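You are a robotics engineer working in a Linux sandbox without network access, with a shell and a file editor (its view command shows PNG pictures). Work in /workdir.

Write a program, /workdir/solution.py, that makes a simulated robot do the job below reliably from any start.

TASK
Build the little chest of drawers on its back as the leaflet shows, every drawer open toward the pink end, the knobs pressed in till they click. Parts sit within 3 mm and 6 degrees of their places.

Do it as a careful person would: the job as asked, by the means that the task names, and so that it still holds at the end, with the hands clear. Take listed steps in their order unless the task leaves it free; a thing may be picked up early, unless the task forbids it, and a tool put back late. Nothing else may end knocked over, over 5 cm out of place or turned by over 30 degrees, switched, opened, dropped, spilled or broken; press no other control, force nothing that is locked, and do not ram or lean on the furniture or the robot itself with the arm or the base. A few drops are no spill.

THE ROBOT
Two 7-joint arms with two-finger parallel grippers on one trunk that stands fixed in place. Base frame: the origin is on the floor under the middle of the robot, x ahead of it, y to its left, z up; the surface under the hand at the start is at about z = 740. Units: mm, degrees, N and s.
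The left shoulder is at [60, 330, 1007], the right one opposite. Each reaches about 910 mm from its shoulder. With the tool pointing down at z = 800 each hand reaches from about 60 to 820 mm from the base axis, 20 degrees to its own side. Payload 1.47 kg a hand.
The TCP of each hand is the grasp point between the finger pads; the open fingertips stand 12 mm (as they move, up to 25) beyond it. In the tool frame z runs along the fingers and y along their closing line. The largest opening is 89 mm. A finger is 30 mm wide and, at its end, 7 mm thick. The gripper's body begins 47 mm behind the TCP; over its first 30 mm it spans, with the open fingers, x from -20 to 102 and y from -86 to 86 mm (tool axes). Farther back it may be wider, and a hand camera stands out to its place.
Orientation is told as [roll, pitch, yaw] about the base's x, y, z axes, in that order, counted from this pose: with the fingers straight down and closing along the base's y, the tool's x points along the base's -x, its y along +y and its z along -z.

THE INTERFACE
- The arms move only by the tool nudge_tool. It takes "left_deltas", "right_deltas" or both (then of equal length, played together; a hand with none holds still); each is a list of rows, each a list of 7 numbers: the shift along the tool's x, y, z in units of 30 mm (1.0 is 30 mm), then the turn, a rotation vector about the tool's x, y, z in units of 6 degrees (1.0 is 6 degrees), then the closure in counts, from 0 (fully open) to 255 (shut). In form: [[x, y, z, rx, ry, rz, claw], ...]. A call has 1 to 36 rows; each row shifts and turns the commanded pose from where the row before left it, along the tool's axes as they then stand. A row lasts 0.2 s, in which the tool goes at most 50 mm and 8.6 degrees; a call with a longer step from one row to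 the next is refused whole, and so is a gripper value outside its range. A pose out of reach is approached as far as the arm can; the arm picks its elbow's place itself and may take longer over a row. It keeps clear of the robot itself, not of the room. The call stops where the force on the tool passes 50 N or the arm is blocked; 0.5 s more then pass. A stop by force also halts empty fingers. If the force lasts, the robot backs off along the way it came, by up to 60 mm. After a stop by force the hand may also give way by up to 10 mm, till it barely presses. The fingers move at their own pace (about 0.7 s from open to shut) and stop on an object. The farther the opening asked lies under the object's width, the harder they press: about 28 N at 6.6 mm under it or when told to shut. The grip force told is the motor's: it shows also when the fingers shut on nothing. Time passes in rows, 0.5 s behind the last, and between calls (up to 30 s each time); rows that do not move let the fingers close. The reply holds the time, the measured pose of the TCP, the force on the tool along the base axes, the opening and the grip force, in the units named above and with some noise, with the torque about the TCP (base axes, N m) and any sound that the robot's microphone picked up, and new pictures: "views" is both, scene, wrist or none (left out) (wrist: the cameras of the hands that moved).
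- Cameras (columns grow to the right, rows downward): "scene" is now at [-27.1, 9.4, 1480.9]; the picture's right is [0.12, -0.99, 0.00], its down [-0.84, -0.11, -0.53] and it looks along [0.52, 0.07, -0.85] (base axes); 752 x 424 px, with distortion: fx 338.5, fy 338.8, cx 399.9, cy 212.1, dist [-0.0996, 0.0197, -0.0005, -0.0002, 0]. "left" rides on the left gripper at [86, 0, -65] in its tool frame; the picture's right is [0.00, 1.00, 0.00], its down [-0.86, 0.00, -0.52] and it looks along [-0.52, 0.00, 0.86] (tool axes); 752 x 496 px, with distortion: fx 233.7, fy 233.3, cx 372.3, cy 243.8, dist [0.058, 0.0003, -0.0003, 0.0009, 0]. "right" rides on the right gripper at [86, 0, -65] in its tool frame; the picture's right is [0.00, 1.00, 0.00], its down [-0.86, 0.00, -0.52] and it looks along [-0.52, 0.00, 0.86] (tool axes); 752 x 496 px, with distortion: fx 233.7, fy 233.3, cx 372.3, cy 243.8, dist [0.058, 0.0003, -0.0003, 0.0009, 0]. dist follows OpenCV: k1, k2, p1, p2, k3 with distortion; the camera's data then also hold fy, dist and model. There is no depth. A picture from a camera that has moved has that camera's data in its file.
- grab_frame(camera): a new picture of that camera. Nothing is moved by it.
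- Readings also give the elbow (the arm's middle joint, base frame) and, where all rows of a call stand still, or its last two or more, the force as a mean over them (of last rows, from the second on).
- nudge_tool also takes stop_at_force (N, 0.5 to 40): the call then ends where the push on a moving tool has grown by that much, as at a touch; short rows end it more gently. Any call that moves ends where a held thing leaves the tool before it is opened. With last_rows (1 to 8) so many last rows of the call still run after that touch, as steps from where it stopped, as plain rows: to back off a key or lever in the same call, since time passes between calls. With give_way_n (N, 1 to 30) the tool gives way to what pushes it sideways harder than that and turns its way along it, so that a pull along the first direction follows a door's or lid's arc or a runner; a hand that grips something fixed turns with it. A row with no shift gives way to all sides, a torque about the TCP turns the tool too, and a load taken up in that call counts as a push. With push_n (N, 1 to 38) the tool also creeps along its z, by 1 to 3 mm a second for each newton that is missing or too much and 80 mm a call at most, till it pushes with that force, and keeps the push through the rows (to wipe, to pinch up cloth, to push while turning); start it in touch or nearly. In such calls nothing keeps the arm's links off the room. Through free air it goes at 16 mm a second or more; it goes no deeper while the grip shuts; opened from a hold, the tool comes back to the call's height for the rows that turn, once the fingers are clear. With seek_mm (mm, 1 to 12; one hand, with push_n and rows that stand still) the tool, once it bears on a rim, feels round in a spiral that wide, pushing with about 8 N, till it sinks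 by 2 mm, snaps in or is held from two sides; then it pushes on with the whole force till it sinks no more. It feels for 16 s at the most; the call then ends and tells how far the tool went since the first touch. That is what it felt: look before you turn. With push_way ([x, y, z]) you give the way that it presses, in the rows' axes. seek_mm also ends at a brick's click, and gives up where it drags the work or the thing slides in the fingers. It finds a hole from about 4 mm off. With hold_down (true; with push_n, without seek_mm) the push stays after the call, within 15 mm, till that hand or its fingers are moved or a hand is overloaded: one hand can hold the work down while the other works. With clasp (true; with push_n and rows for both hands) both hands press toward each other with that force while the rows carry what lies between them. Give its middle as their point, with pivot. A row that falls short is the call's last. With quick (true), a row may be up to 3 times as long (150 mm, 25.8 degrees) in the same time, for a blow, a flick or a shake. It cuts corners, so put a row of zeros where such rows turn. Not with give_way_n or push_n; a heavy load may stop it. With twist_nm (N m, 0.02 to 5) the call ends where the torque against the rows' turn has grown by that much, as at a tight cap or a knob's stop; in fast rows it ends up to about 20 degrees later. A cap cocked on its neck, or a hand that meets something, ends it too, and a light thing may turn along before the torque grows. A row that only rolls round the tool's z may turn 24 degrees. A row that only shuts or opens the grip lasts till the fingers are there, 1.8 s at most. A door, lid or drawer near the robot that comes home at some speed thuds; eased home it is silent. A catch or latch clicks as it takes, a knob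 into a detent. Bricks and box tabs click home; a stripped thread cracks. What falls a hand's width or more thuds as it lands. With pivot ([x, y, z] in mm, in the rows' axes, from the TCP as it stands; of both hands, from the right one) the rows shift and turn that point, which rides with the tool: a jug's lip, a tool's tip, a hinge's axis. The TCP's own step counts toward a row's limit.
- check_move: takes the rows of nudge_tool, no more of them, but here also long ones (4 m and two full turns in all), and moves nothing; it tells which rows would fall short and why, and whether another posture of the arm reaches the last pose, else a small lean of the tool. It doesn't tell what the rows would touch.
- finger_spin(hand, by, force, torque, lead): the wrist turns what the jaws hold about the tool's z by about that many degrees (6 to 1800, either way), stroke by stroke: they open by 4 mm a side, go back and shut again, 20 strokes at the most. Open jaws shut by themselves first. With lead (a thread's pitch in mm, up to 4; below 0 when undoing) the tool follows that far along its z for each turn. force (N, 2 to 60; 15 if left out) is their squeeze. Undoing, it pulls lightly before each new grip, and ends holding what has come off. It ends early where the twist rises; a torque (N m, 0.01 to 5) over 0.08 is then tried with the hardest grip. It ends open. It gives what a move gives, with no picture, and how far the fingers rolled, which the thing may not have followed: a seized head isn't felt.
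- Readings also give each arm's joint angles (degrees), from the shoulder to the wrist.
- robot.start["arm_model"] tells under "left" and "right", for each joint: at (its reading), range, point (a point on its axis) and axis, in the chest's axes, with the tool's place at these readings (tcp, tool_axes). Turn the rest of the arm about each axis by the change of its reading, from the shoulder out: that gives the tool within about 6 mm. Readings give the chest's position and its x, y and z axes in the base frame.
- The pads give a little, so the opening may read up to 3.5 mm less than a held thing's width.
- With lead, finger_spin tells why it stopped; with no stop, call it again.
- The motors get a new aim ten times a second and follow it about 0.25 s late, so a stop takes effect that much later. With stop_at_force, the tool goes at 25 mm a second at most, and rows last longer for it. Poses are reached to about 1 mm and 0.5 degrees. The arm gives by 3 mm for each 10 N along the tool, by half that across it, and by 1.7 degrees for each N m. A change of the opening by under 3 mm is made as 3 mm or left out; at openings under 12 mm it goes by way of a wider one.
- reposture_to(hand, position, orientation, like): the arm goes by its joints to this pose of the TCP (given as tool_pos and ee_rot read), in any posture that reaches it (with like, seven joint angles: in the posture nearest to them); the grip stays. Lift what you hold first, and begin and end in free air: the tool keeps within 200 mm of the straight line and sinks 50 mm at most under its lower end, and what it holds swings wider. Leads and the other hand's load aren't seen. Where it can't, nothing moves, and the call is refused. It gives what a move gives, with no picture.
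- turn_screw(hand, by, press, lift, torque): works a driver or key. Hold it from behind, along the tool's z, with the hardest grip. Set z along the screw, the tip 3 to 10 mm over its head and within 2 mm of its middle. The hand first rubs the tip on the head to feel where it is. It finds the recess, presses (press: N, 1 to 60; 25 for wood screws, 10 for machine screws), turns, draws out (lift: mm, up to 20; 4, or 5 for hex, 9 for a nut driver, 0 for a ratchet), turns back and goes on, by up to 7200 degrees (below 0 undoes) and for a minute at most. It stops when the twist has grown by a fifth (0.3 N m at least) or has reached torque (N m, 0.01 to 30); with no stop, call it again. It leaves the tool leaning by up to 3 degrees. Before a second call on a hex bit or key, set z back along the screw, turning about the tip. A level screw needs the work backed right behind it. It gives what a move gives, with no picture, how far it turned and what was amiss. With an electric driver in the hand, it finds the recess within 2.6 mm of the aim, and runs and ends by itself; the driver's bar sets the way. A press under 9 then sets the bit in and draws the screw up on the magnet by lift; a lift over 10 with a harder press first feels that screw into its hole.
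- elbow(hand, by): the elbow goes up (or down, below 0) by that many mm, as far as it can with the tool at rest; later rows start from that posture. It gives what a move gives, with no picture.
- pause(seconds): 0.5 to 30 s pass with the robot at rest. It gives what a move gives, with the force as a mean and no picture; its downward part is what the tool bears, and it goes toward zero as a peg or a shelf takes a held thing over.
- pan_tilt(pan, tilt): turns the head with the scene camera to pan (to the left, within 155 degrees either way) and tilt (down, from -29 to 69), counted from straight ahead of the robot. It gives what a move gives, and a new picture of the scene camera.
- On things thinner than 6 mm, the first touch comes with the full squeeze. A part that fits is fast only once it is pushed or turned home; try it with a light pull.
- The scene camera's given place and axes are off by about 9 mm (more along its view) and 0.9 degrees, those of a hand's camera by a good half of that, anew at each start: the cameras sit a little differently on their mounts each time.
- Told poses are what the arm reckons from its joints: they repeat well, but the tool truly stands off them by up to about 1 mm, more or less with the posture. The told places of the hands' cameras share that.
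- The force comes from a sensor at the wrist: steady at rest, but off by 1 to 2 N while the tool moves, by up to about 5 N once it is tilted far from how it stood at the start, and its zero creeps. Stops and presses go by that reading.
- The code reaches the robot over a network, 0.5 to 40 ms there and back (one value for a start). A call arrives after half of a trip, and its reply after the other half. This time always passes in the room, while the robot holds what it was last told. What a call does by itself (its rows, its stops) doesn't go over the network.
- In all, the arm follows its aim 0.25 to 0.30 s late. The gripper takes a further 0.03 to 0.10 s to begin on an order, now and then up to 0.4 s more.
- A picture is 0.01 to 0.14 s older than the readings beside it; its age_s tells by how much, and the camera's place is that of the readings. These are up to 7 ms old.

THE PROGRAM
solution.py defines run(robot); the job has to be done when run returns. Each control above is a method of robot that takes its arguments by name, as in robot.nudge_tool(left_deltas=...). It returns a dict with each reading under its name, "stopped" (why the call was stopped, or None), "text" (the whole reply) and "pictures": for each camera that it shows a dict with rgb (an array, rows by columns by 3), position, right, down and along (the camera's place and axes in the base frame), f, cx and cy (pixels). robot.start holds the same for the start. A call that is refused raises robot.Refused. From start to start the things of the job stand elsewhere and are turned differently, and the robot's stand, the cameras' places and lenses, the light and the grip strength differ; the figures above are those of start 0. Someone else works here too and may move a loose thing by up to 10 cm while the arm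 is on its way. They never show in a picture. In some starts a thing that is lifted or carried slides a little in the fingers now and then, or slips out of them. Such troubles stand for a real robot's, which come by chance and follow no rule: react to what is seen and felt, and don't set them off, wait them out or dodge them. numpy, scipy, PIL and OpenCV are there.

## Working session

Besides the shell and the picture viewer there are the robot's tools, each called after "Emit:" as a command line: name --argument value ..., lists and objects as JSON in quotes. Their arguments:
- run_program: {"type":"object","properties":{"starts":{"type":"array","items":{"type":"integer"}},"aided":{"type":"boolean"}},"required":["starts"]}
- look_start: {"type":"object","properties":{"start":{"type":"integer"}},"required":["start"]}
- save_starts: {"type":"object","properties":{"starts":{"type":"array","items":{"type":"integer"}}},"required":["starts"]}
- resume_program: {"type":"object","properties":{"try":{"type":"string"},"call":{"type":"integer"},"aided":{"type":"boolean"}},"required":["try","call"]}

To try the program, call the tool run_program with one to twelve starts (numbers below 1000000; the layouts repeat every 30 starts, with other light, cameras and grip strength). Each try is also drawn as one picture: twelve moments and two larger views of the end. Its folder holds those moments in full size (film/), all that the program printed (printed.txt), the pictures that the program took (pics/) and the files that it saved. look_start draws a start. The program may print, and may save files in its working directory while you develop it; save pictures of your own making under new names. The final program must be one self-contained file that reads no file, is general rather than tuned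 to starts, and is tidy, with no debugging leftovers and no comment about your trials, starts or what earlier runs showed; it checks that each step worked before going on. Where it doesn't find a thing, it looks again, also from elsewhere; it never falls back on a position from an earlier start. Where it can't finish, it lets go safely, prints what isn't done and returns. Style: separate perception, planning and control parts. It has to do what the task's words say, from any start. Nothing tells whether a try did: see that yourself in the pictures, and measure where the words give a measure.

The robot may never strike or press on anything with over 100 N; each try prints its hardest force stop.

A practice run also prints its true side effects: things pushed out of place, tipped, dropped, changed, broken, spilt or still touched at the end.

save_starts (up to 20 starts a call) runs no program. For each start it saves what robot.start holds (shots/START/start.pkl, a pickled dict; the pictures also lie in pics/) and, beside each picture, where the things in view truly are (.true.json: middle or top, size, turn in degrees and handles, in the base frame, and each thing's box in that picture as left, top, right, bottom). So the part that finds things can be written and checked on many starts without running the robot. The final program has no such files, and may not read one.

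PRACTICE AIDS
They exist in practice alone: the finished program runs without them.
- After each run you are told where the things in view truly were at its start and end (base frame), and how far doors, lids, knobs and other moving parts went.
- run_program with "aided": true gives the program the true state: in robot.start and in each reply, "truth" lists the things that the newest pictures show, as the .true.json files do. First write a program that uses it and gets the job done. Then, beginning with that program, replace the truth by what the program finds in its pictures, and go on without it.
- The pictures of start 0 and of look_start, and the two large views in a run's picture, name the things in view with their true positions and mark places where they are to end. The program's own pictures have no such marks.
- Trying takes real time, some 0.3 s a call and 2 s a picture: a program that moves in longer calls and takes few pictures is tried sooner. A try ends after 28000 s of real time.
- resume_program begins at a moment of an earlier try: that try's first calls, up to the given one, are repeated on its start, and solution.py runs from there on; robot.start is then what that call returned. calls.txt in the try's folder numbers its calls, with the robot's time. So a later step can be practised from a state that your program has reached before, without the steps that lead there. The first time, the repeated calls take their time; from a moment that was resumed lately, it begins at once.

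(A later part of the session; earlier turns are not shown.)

View /workdir/v/a.png

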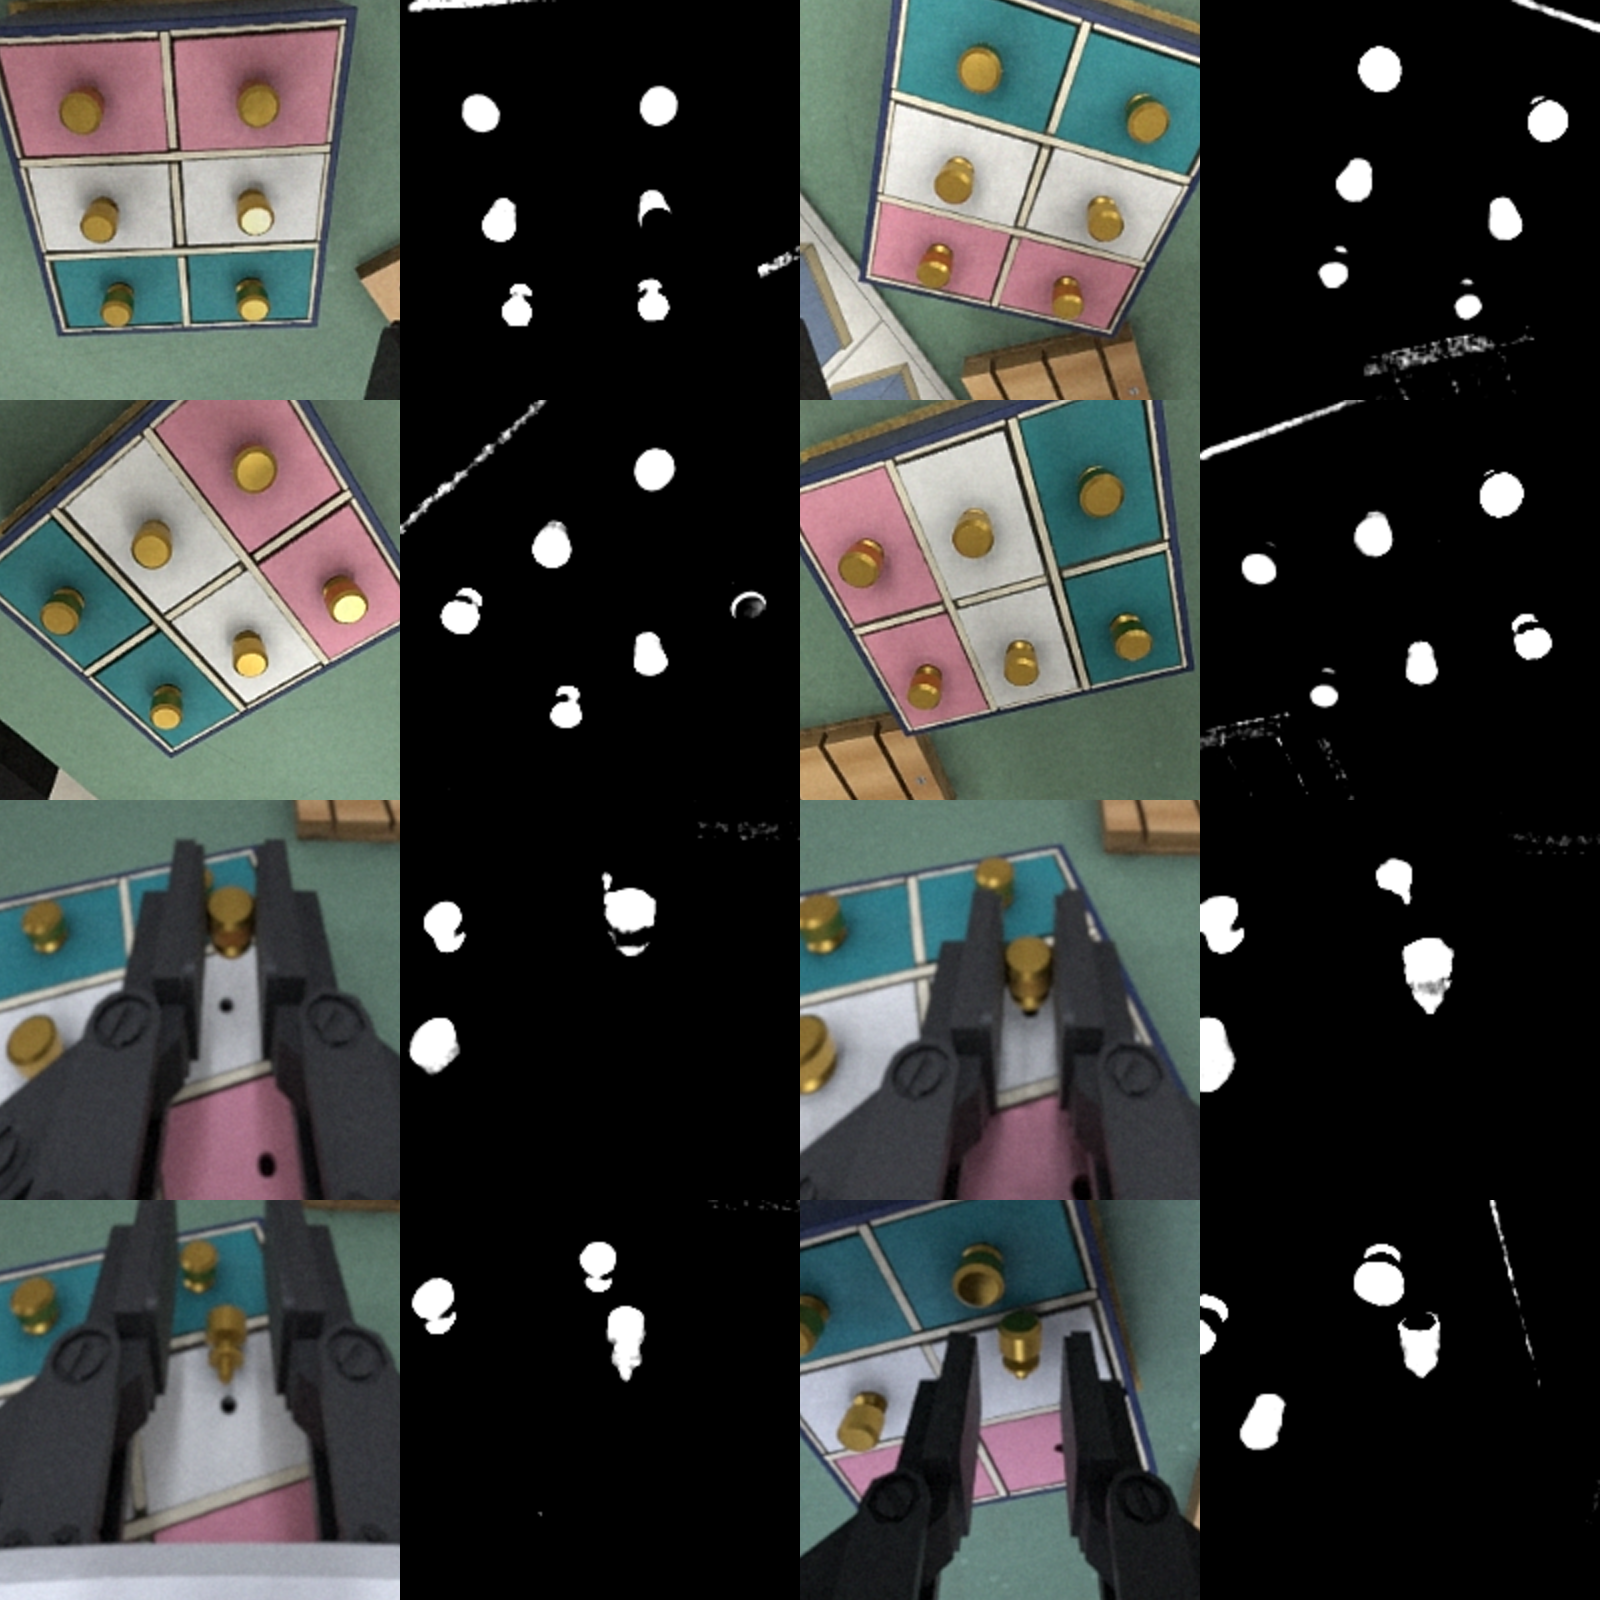

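```bash
cd /workdir; wc -l src/*.py
```

```text
    16 src/00_head.py
   151 src/10_geometry.py
   238 src/20_models.py
    96 src/25_world.py
   248 src/30_pictures.py
    88 src/35_room.py
   192 src/40_parts.py
   122 src/42_fallen.py
   260 src/45_tracking.py
   168 src/50_motion_planning.py
   382 src/60_move_planning.py
   177 src/70_control.py
   163 src/80_job.py
   284 src/85_fitter.py
   104 src/90_job.py
  2689 total
```

```bash
cd /workdir; cat src/00_head.py src/10_geometry.py src/20_models.py src/25_world.py
```

```text
"""Builds the six-drawer chest on its back, as its leaflet shows.

Lengths are in mm and angles in degrees. Poses are 4 x 4 matrices in the robot's base frame.
The file has five parts: geometry, the models of the parts and the robot, perception, planning,
and control, which ends with the job itself.
"""
import functools
import itertools
import math
import re

import cv2
import numpy as np
from scipy import ndimage
from scipy.spatial.transform import Rotation


# ======================================================================================
# Geometry
# ======================================================================================

UP = np.array([0.0, 0.0, 1.0])
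QUARTER_TURNS = Rotation.create_group("O").as_matrix().round()     # the 24 ways to turn a cube into itself


def unit(v):
    v = np.asarray(v, float)
    return v / np.maximum(np.linalg.norm(v, axis=-1, keepdims=True), 1e-12)


def wrap(angle, period=360.0):
    return (angle + period / 2) % period - period / 2


def rotation(vector):
    """The matrix of a rotation vector given in degrees."""
    return cv2.Rodrigues(np.radians(np.asarray(vector, float)))[0]


def rotation_vector(matrix):
    return Rotation.from_matrix(matrix[:3, :3]).as_rotvec(degrees=True)


def pose(position=(0, 0, 0), axes=None):
    result = np.eye(4)
    result[:3, 3] = position
    if axes is not None:
        result[:3, :3] = axes
    return result


def shift(x=0.0, y=0.0, z=0.0):
    return pose((x, y, z))


def turn(x=0.0, y=0.0, z=0.0):
    return pose(axes=rotation((x, y, z)))


def flat_pose(x, y, z, yaw):
    return pose((x, y, z), rotation((0, 0, yaw)))


def twist(values):
    """The pose of three shifts and a rotation vector."""
    return pose(values[:3], rotation(values[3:]))


def twists(rows):
    frames = np.tile(np.eye(4), (len(rows), 1, 1))
    frames[:, :3, 3], frames[:, :3, :3] = rows[:, :3], Rotation.from_rotvec(rows[:, 3:], degrees=True).as_matrix()
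    return frames


def inverse(frame):
    return pose(-frame[:3, :3].T @ frame[:3, 3], frame[:3, :3].T)


def rigid(frame):
    """The pose with its axes at right angles again, as rounding errors grow in chains of products."""
    left, _, right = np.linalg.svd(frame[:3, :3])
    return pose(frame[:3, 3], left @ right)


def apply(frame, points):
    return np.asarray(points, float) @ frame[:3, :3].T + frame[:3, 3]


def apply_each(frames, points):
    """The points under each of many poses, indexed [pose, point]."""
    return points @ frames[:, :3, :3].transpose(0, 2, 1) + frames[:, None, :3, 3]


def raised(frame, height):
    return shift(z=height) @ frame


def yaw_of(frame):
    return math.degrees(math.atan2(frame[1, 0], frame[0, 0]))


def roll_pitch_yaw(axes):
    """The turns about the base's x, y and z that make up a rotation, also where the pitch is a quarter turn."""
    yaw, pitch = yaw_of(axes), math.degrees(math.atan2(-axes[2, 0], math.hypot(*axes[:2, 0])))
    return rotation_vector(rotation((0, -pitch, 0)) @ rotation((0, 0, -yaw)) @ axes)[0], pitch, yaw


def gap(a, b):
    """Distance and angle between two poses."""
    return np.linalg.norm(a[:3, 3] - b[:3, 3]), np.linalg.norm(rotation_vector(a[:3, :3].T @ b[:3, :3]))


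class Boxes:
    """A set of boxes, each with a pose and half sizes."""

    def __init__(self, frames=(), halves=()):
        self.frames = np.array(frames, float).reshape(-1, 4, 4)
        self.halves = np.array(halves, float).reshape(-1, 3)

    @staticmethod
    def spanning(*spans):
        """Upright boxes, each given as (x0, x1, y0, y1, z0, z1)."""
        limits = np.array(spans, float).reshape(-1, 3, 2)
        return Boxes([pose(c) for c in limits.mean(2)], np.abs(limits[:, :, 1] - limits[:, :, 0]) / 2)

    def __add__(self, other):
        return Boxes(np.concatenate([self.frames, other.frames]), np.concatenate([self.halves, other.halves]))

    def moved(self, frame):
        return Boxes(frame @ self.frames, self.halves)

    def grown(self, margin):
        return Boxes(self.frames, np.maximum(self.halves + margin, 0.01))

    def corners(self):
        signs = np.array(list(itertools.product((-1, 1), repeat=3)))
        return np.array([apply(frame, signs * half) for frame, half in zip(self.frames, self.halves)])

    def _local(self, points):
        return (points[None] - self.frames[:, None, :3, 3]) @ self.frames[:, :3, :3]

    def distance(self, points):
        """The distance of each point from the nearest box; below zero inside one."""
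        if not len(self.frames):
            return np.full(len(points), np.inf)
        excess = np.abs(self._local(points)) - self.halves[:, None]
        return (np.linalg.norm(np.maximum(excess, 0), axis=2) + np.minimum(excess.max(2), 0)).min(0)

    def reach(self, eye, points):
        """After what share of the way from the eye to each point the line meets a box; infinite if it meets none."""
        if not len(self.frames):
            return np.full(len(points), np.inf)
        start = self._local(eye[None])
        way = self._local(points) - start
        way[np.abs(way) < 1e-9] = 1e-9
        a, b = (-self.halves[:, None] - start) / way, (self.halves[:, None] - start) / way
        enter, leave = np.minimum(a, b).max(2), np.maximum(a, b).min(2)
        return np.where((enter < leave) & (enter > 0), enter, np.inf).min(0)

    def surface(self, spacing):
        """Points on the faces of the boxes."""
        points = []
        for frame, half in zip(self.frames, self.halves):
            ticks = [np.linspace(-h, h, int(math.ceil(2 * h / spacing)) + 1) for h in half]
            grid = np.stack(np.meshgrid(*ticks, indexing="ij"), -1).reshape(-1, 3)
            points.append(apply(frame, grid[(np.abs(grid) > half - 1e-6).any(1)]))
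        return np.concatenate(points)

# ======================================================================================
# Models: the parts of the kit, the gripper and the arm
# ======================================================================================

TABLE = 740.0            # height of the work surface
DEPTH = 60.0             # height of the sleeve, the dividers and the drawers
FLOOR = 3.0              # thickness of the back's floor
RACK_FLOOR = 6.0         # the dividers stand this far over the table in their rack
RACK_PITCH = 36.5        # and this far apart
COLUMN, ROW = 29.5, 43.0  # the cells' middles lie at +-COLUMN, and at 0 and +-ROW
ROWS = {"pink": -ROW, "white": 0.0, "teal": ROW}    # drawers open toward -y, the pink end

# A knob as (height, radius) pairs, from the head's top to the peg's tip; the head's middle is at 0.
KNOB_PROFILE = np.array([(4.5, 6.0), (3.5, 7.0), (-4.5, 7.0), (-6.3, 3.2), (-9.5, 3.2), (-9.5, 5.3), (-11.5, 5.3),
                         (-11.5, 2.1), (-16.7, 2.1), (-17.5, 1.4)])
KNOB_RADIUS, KNOB_TOP, KNOB_COLLAR, KNOB_TIP = 7.0, 4.5, 11.5, 17.5

KIT = [("back", None, 1), ("sleeve", None, 1), ("drawer", "pink", 2), ("drawer", "teal", 2), ("drawer", "white", 2),
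       ("long divider", None, 1), ("cross divider", None, 2), ("knob", None, 6), ("rack", None, 1)]
# The kinds of part in the leaflet's order, and how high over its seat each is when it first meets the chest
ENTRY = {"sleeve": 13.0, "long divider": DEPTH, "cross divider": DEPTH, "drawer": DEPTH, "knob": KNOB_TIP - KNOB_COLLAR}


def loop(a, b, z):
    corners = [(a, b, z), (-a, b, z), (-a, -b, z), (a, -b, z)]
    return list(zip(corners, corners[1:] + corners[:1]))


def posts(a, b, z0, z1):
    return [((i * a, j * b, z0), (i * a, j * b, z1)) for i in (1, -1) for j in (1, -1)]


def wire_box(a, b, z0, z1):
    return loop(a, b, z0) + loop(a, b, z1) + posts(a, b, z0, z1)


def walls(a, b, inner_a, inner_b, z0, z1):
    return Boxes.spanning((inner_a, a, -b, b, z0, z1), (-a, -inner_a, -b, b, z0, z1),
                          (-a, a, inner_b, b, z0, z1), (-a, a, -b, -inner_b, z0, z1))


class Shape:
    """A part's solid as boxes, its straight edges as points with directions, and convex pieces for its silhouette.

    `skin` holds points on its surface, and `core` points within its pieces."""

    def __init__(self, boxes, lines, spacing=3.0, coarseness=12.0, pieces=None):
        self.boxes = boxes
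        self.skin = boxes.surface(coarseness)
        self.hull = Boxes.spanning(np.c_[self.skin.min(0), self.skin.max(0)].ravel())
        self.middle, self.half = self.hull.frames[0, :3, 3], self.hull.halves[0]
        self.pieces = self.hull.corners() if pieces is None else pieces
        shares = 0.5 + 0.45 * np.cos(np.outer(np.arange(1, 41), (0.8192, 0.671, 0.5497)) % 1 * math.pi)
        self.core = np.array([low + share * (high - low) for share, low, high in zip(
            shares, itertools.cycle(self.pieces.min(1)), itertools.cycle(self.pieces.max(1)))])
        self.points, self.tangents = np.zeros((0, 3)), np.zeros((0, 3))
        for start, end in np.array(lines, float).reshape(-1, 2, 3):
            length, way = np.linalg.norm(end - start), unit(end - start)
            count = max(1, int((length - 3) / spacing))
            steps = 1.5 + (np.arange(count) + 0.5) / count * (length - 3)
            self.points = np.vstack([self.points, start + steps[:, None] * way])
            self.tangents = np.vstack([self.tangents, np.tile(way, (count, 1))])


def back_shape():
    boxes = walls(65.9, 71.5, 63.1, 68.7, 0, 16) + Boxes.spanning((-65.9, 65.9, -71.5, 71.5, 0, FLOOR))
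    return Shape(boxes, wire_box(65.9, 71.5, 0, 16) + loop(63.1, 68.7, 16) + loop(63.1, 68.7, FLOOR))


def sleeve_shape():
    """A blue wall, lined with panels; the gaps between the panels are the grooves."""
    boxes, lines = walls(62.45, 68, 59.45, 65, 0, DEPTH), wire_box(62.45, 68, 0, DEPTH)
    for side in (1, -1):
        panels = [(side * 59.45, side * 57.6, a, b) for a, b in ((-65, -23.6), (-19.4, 19.4), (23.6, 65))]
        panels += [(a, b, side * 65, side * 63.15) for a, b in ((-57.6, -2.1), (2.1, 57.6))]
        for x0, x1, y0, y1 in panels:
            boxes += Boxes.spanning((x0, x1, y0, y1, 0, DEPTH))
            lengthwise = abs(y1 - y0) > abs(x1 - x0)
            outer, inner = (((x0, y0), (x0, y1)), ((x1, y0), (x1, y1))) if lengthwise else \
                (((x0, y0), (x1, y0)), ((x0, y1), (x1, y1)))
            lines += [[(*p, z) for p in ends] for ends, z in ((outer, DEPTH), (inner, DEPTH), (inner, 0))]
            lines += [((*p, 0), (*p, DEPTH)) for p in inner if min(abs(p[0]), abs(p[1])) < 30]
    return Shape(boxes, lines, pieces=walls(62.45, 68, 57.6, 63.15, 0, DEPTH).corners())


def divider_shape(length, slots, slot_span):
    """A board along x with slots at the given places, each over the given heights."""
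    half, (z0, z1) = length / 2, slot_span
    cuts = [-half] + [s + d for s in slots for d in (-2.1, 2.1)] + [half]
    open_z, shut_z = (DEPTH, 0) if z1 == DEPTH else (0, DEPTH)
    boxes = Boxes.spanning((-half, half, -1.5, 1.5, shut_z, z0 + z1 - open_z))
    lines = posts(half, 1.5, 0, DEPTH) + [((-half, y, shut_z), (half, y, shut_z)) for y in (-1.5, 1.5)]
    lines += [((x, -1.5, z), (x, 1.5, z)) for x in (-half, half) for z in (0, DEPTH)] * 4
    for a, b in zip(cuts[::2], cuts[1::2]):
        boxes += Boxes.spanning((a, b, -1.5, 1.5, z0, z1))
        lines += [((a, y, open_z), (b, y, open_z)) for y in (-1.5, 1.5)]
    lines += [((x, y, z0 + 3), (x, y, z1 - 3)) for x in cuts[1:-1] for y in (-1.5, 1.5)]
    return Shape(boxes, lines)


def drawer_shape():
    """A box that stands on its rear end, with its knob hole on top and its open side toward -y."""
    a, b, wall, front, bevel = 27.0, 19.0, 2.4, 4.0, 0.2
    boxes = Boxes.spanning((-a, a, -b, b, DEPTH - front, DEPTH), (-a, a, -b, b, 0, wall), (-a, a, b - wall, b, 0, DEPTH),
                           (-a, wall - a, -b, b, 0, DEPTH), (a - wall, a, -b, b, 0, DEPTH))
    mouth = [(a - wall, -b, wall), (a - wall, -b, DEPTH - front), (wall - a, -b, DEPTH - front), (wall - a, -b, wall)]
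    lines = wire_box(a - bevel, b - bevel, bevel, DEPTH - bevel) + list(zip(mouth, mouth[1:] + mouth[:1]))
    return Shape(boxes.grown(-bevel), lines, 2.0)


def knob_shape():
    angles = np.radians(np.arange(0, 360, 18))
    rings = [np.c_[r * np.cos(angles), r * np.sin(angles), np.full(len(angles), z)] for z, r in KNOB_PROFILE]
    boxes = Boxes.spanning((-7, 7, -7, 7, -4.5, 4.5), (-5, 5, -5, 5, -11.5, -4.5), (-2, 2, -2, 2, -17.5, -11.5))
    return Shape(boxes, [], coarseness=7.0, pieces=np.array([np.vstack(pair) for pair in zip(rings, rings[1:])]))


SHAPES = {
    "back": back_shape(),
    "sleeve": sleeve_shape(),
    "long divider": divider_shape(129, (-ROW / 2, ROW / 2), (DEPTH / 2, DEPTH)),
    "cross divider": divider_shape(118, (0,), (0, DEPTH / 2)),
    "drawer": drawer_shape(),
    "knob": knob_shape(),
    "rack": Shape(Boxes.spanning((-45, 45, -56.5, 56.5, 0, 20)), []),
}

DIVIDERS = ("long divider", "cross divider")

WIDEST = 89.0


def fingertip(opening):
    """How far the fingertips stand beyond the TCP."""
    return float(np.interp(opening, (0, 14, 19, 33, 47, 68, 89), (24.2, 25, 25, 24.5, 23, 18.9, 12)))


def finger_boxes(opening):
    """The pads, their brackets and their links, in the tool's axes."""
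    tip, inner = fingertip(opening), opening / 2
    spans = [(-15, 15, inner, inner + 7, tip - 45, tip), (-8.5, 8.5, inner + 7, inner + 13, tip - 45, tip - 7),
             (-15, 15, inner, inner + 18, tip - 62, tip - 42), (-9, 9, inner + 8, 56 + 0.34 * opening, -95, tip - 62)]
    return Boxes.spanning(*[(x0, x1, s * y0, s * y1, z0, z1) for x0, x1, y0, y1, z0, z1 in spans for s in (1, -1)])


PALM = Boxes.spanning((-23, 23, -50, 50, -80, -47), (-38, 38, -52, 52, -180, -80), (-57, -30, -17, 17, -135, -73))
CAMERA_BODY = Boxes.spanning((70, 104, -18, 18, -106, -60), (35, 75, -6, 6, -125, -85))


@functools.lru_cache(maxsize=None)
def hand_shape(opening):
    """The whole hand at an opening in whole mm."""
    return Shape(finger_boxes(opening) + PALM + CAMERA_BODY, [], coarseness=16.0)


# Balls that cover the arm: (joint that carries it, x, y and z from the shoulder with all joints at zero, radius)
ARM_BALLS = np.array([(2, 0, 0, 130, 66), (3, 10, 0, 220, 62), (3, 52, 25, 293, 62), (4, 52, -25, 293, 62),
                      (4, 10, 0, 365, 55), (5, -25, 0, 440, 48), (5, -25, 0, 510, 52), (5, -25, 20, 575, 52),
                      (5, -25, 30, 635, 48), (6, -25, -20, 635, 50), (6, -101, 0, 635, 52), (6, -101, 0, 690, 44)], float)


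# The robot's own stand: the arms' columns and the head's mast
STAND = Boxes.spanning((-10, 130, 260, 400, TABLE, 1080), (-10, 130, -400, -260, TABLE, 1080),
                       (-130, 30, -80, 80, TABLE, 1550))


class Arm:
    """Kinematics of a seven-joint arm with a spherical shoulder and an offset wrist."""

    def __init__(self, model, chest):
        self.limits = np.array(model["range"], float)
        self.limits[5, 0] = -4      # the wrist stays bent one way: the robot carries no load through to the other
        link, points, axes = np.eye(4), [], []
        for at, point, axis in zip(model["at"], np.array(model["point"]), unit(model["axis"])):
            points.append(apply(link, point))
            axes.append(link[:3, :3] @ axis)
            link = link @ pose(point) @ turn(*(-at * axis)) @ pose(-point)
        self.shoulder = apply(chest, points[0])
        self.signs = np.sign([axis[2 - k % 2] for k, axis in enumerate(axes)])
        self.points = (np.array(points) - points[0]) * (1, 0, 1)
        self.tool = pose((apply(link, model["tcp"]) - points[0]) * (1, 0, 1), np.diag([-1.0, -1.0, 1.0]))

    @staticmethod
    def _turns(axis, angles):
        return Rotation.from_euler(axis, np.reshape(angles, (-1, 1)), degrees=True).as_matrix()

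    def links(self, joints):
        """For rows of joint angles: how each of the seven links is moved, indexed [link, row]."""
        angles = np.atleast_2d(joints) * self.signs
        link, result = np.tile(pose(self.shoulder), (len(angles), 1, 1)), []
        for k, point in enumerate(self.points):
            step = np.tile(np.eye(4), (len(angles), 1, 1))
            step[:, :3, :3] = self._turns("zy"[k % 2], angles[:, k])
            step[:, :3, 3] = point - step[:, :3, :3] @ point
            link = link @ step
            result.append(link)
        return np.array(result)

    def body(self, joints):
        """For rows of joint angles: the tool's poses and the middles of the arm's balls."""
        links = self.links(joints)
        carriers = links[ARM_BALLS[:, 0].astype(int) - 1]
        balls = np.einsum("bnij,bj->nbi", carriers[:, :, :3, :3], ARM_BALLS[:, 1:4])
        return links[6] @ self.tool, balls + carriers[:, :, :3, 3].transpose(1, 0, 2)

    def postures(self, tool, margin=8.0):
        """All joint angles that reach the pose, taken along the last joint's range."""
        last = np.arange(-170.0, 170.1, 1.0)
        hand = tool[:3, :3] @ self.tool[:3, :3].T @ self._turns("z", -last)
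        elbow, forearm = self.points[3], self.points[5] - self.points[3]
        wrist = tool[:3, 3] - self.shoulder - hand @ (self.tool[:3, 3] - self.points[5])
        cosine = ((wrist ** 2).sum(1) - elbow @ elbow - forearm @ forearm) / (
            2 * np.linalg.norm(elbow) * np.linalg.norm(forearm))
        bend = np.degrees(np.arccos(np.clip(cosine, -1, 1)) + math.atan2(elbow[0], elbow[2])
                          - math.atan2(forearm[0], forearm[2]))
        bent = self._turns("y", bend)
        line, shaft = unit(elbow + bent @ forearm), bent[:, :, 2]
        lean = (line * shaft).sum(1, keepdims=True)
        aside = unit(shaft - lean * line)
        aim, hinge = unit(wrist), hand[:, :, 1]
        share = (aim * hinge).sum(1, keepdims=True)
        across = unit(hinge - share * aim)
        swing = -lean * share / np.sqrt(np.maximum((1 - lean ** 2) * (1 - share ** 2), 1e-12))
        usable = (np.abs(cosine) < 0.96) & (np.abs(swing[:, 0]) < 1)
        found = []
        for side, flip in itertools.product((1, -1), (1, -1)):
            out = swing * across + side * np.sqrt(np.maximum(1 - swing ** 2, 0)) * np.cross(aim, across)
            upper = np.stack([aim, out, np.cross(aim, out)], 2) @ np.stack([line, aside, np.cross(line, aside)], 1)
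            rest = (upper @ bent).transpose(0, 2, 1) @ hand
            angles = np.degrees([np.arctan2(flip * upper[:, 1, 2], flip * upper[:, 0, 2]),
                                 flip * np.arccos(np.clip(upper[:, 2, 2], -1, 1)),
                                 np.arctan2(flip * upper[:, 2, 1], -flip * upper[:, 2, 0]), np.radians(bend),
                                 np.arctan2(-rest[:, 0, 1], rest[:, 1, 1]),
                                 np.arctan2(-rest[:, 2, 0], rest[:, 2, 2]), np.radians(last)]).T
            found.append(angles[usable] * self.signs)
        found = np.concatenate(found)
        return found[((found > self.limits[:, 0] + margin) & (found < self.limits[:, 1] - margin)).all(1)]


class Thing:
    """A part of the kit. `place` is its pose in the back's axes once it is built in; `lost` if its pose is stale.

    `troubles` counts the steps with it that failed, and `missed` lists the grips that failed to take it."""

    def __init__(self, kind, frame, colour=None, lost=False):
        self.kind, self.pose, self.colour, self.place = kind, frame, colour, None
        self.shape, self.lost, self.troubles, self.missed = SHAPES[kind], lost, 0, []

    def __str__(self):
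        return f"{self.colour} {self.kind}" if self.kind == "drawer" else self.kind

    @property
    def middle(self):
        return apply(self.pose, self.shape.middle)

    @property
    def skin(self):
        return apply(self.pose, self.shape.skin)


class World:
    """What is known of the room: the parts, the wall and leaflets, and the low clutter on the table."""

    def __init__(self):
        self.things = [Thing(kind, np.eye(4), colour, lost=True) for kind, colour, count in KIT for _ in range(count)]
        self.find("back")[0].place = np.eye(4)
        self.rack = self.find("rack")[0]
        self.extent, self.fixtures, self.clutter = None, Boxes(), None

    def on_table(self, points, margin=0.0):
        x0, x1, y0, y1 = np.array(self.extent) + margin * np.array([1, -1, 1, -1])
        return (points[..., 0] > x0) & (points[..., 0] < x1) & (points[..., 1] > y0) & (points[..., 1] < y1)

    def find(self, kind):
        return [t for t in self.things if t.kind == kind]

    def loose(self, *kinds):
        return [t for t in self.things if t.kind in kinds and t.place is None]

    @property
    def chest(self):
        """The back and all that is built into it."""
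        return [t for t in self.things if t.place is not None]

    @property
    def base(self):
        """The part from which the chest's places are reckoned: the sleeve once it is in, until then the back."""
        return next(t for t in self.find("sleeve") + self.find("back") if t.place is not None)

    def seat(self, place):
        """The pose of a place of the chest."""
        return self.base.pose @ inverse(self.base.place) @ place

    def places_for(self, thing):
        """The free places of the chest that a part may take, in the back's axes."""
        if thing.kind == "drawer":
            places = [shift(x, ROWS[thing.colour], FLOOR) for x in (-COLUMN, COLUMN)]
        elif thing.kind == "knob":
            places = [shift(x, y, FLOOR + DEPTH + KNOB_COLLAR) @ turn(z=yaw)
                      for x in (-COLUMN, COLUMN) for y in ROWS.values() for yaw in range(0, 360, 15)]
        elif thing.kind == "cross divider":
            places = [flat_pose(0, y, FLOOR, yaw) for y in (-ROW / 2, ROW / 2) for yaw in (0, 180)]
        else:
            places = [flat_pose(0, 0, FLOOR, yaw) for yaw in ((0, 180) if thing.kind == "sleeve" else (90, -90))]
        taken = [t.place for t in self.chest if t.kind == thing.kind]
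        return [place for place in places if all(np.linalg.norm((place - other)[:2, 3]) > 10 for other in taken)]

    def place_reached(self, thing):
        """The free place that a loose part has sunk more than half way into; None if there is none."""
        for place in self.places_for(thing):
            offset = inverse(self.seat(place)) @ thing.pose
            if np.linalg.norm(offset[:2, 3]) < 3 and offset[2, 3] < 0.55 * ENTRY[thing.kind] and np.linalg.norm(
                    rotation_vector(offset)) < 8:
                return place
        return None

    def solids(self, skip=(), coarse=False, near=None, above=-math.inf):
        """The boxes of the things, or their hulls if `coarse`; only of those near a point and above a height."""
        boxes = Boxes()
        for thing in self.things:
            if thing not in skip and not thing.lost and (near is None or np.linalg.norm(thing.middle - near) < 260):
                hull = thing.shape.hull.moved(thing.pose)
                if thing.middle[2] + np.abs(thing.pose[2, :3]) @ thing.shape.half > above:
                    boxes += hull if coarse else thing.shape.boxes.moved(thing.pose)
        return boxes

    def distance(self, points, solids, clutter=True):
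        """How far each point is from the given solids, the fixtures and the clutter."""
        flat = points.reshape(-1, 3)
        result = (solids + self.fixtures).distance(flat)
        if clutter and self.clutter is not None:
            result = np.minimum(result, self.clutter.distance(flat))
        return result.reshape(points.shape[:-1])
```

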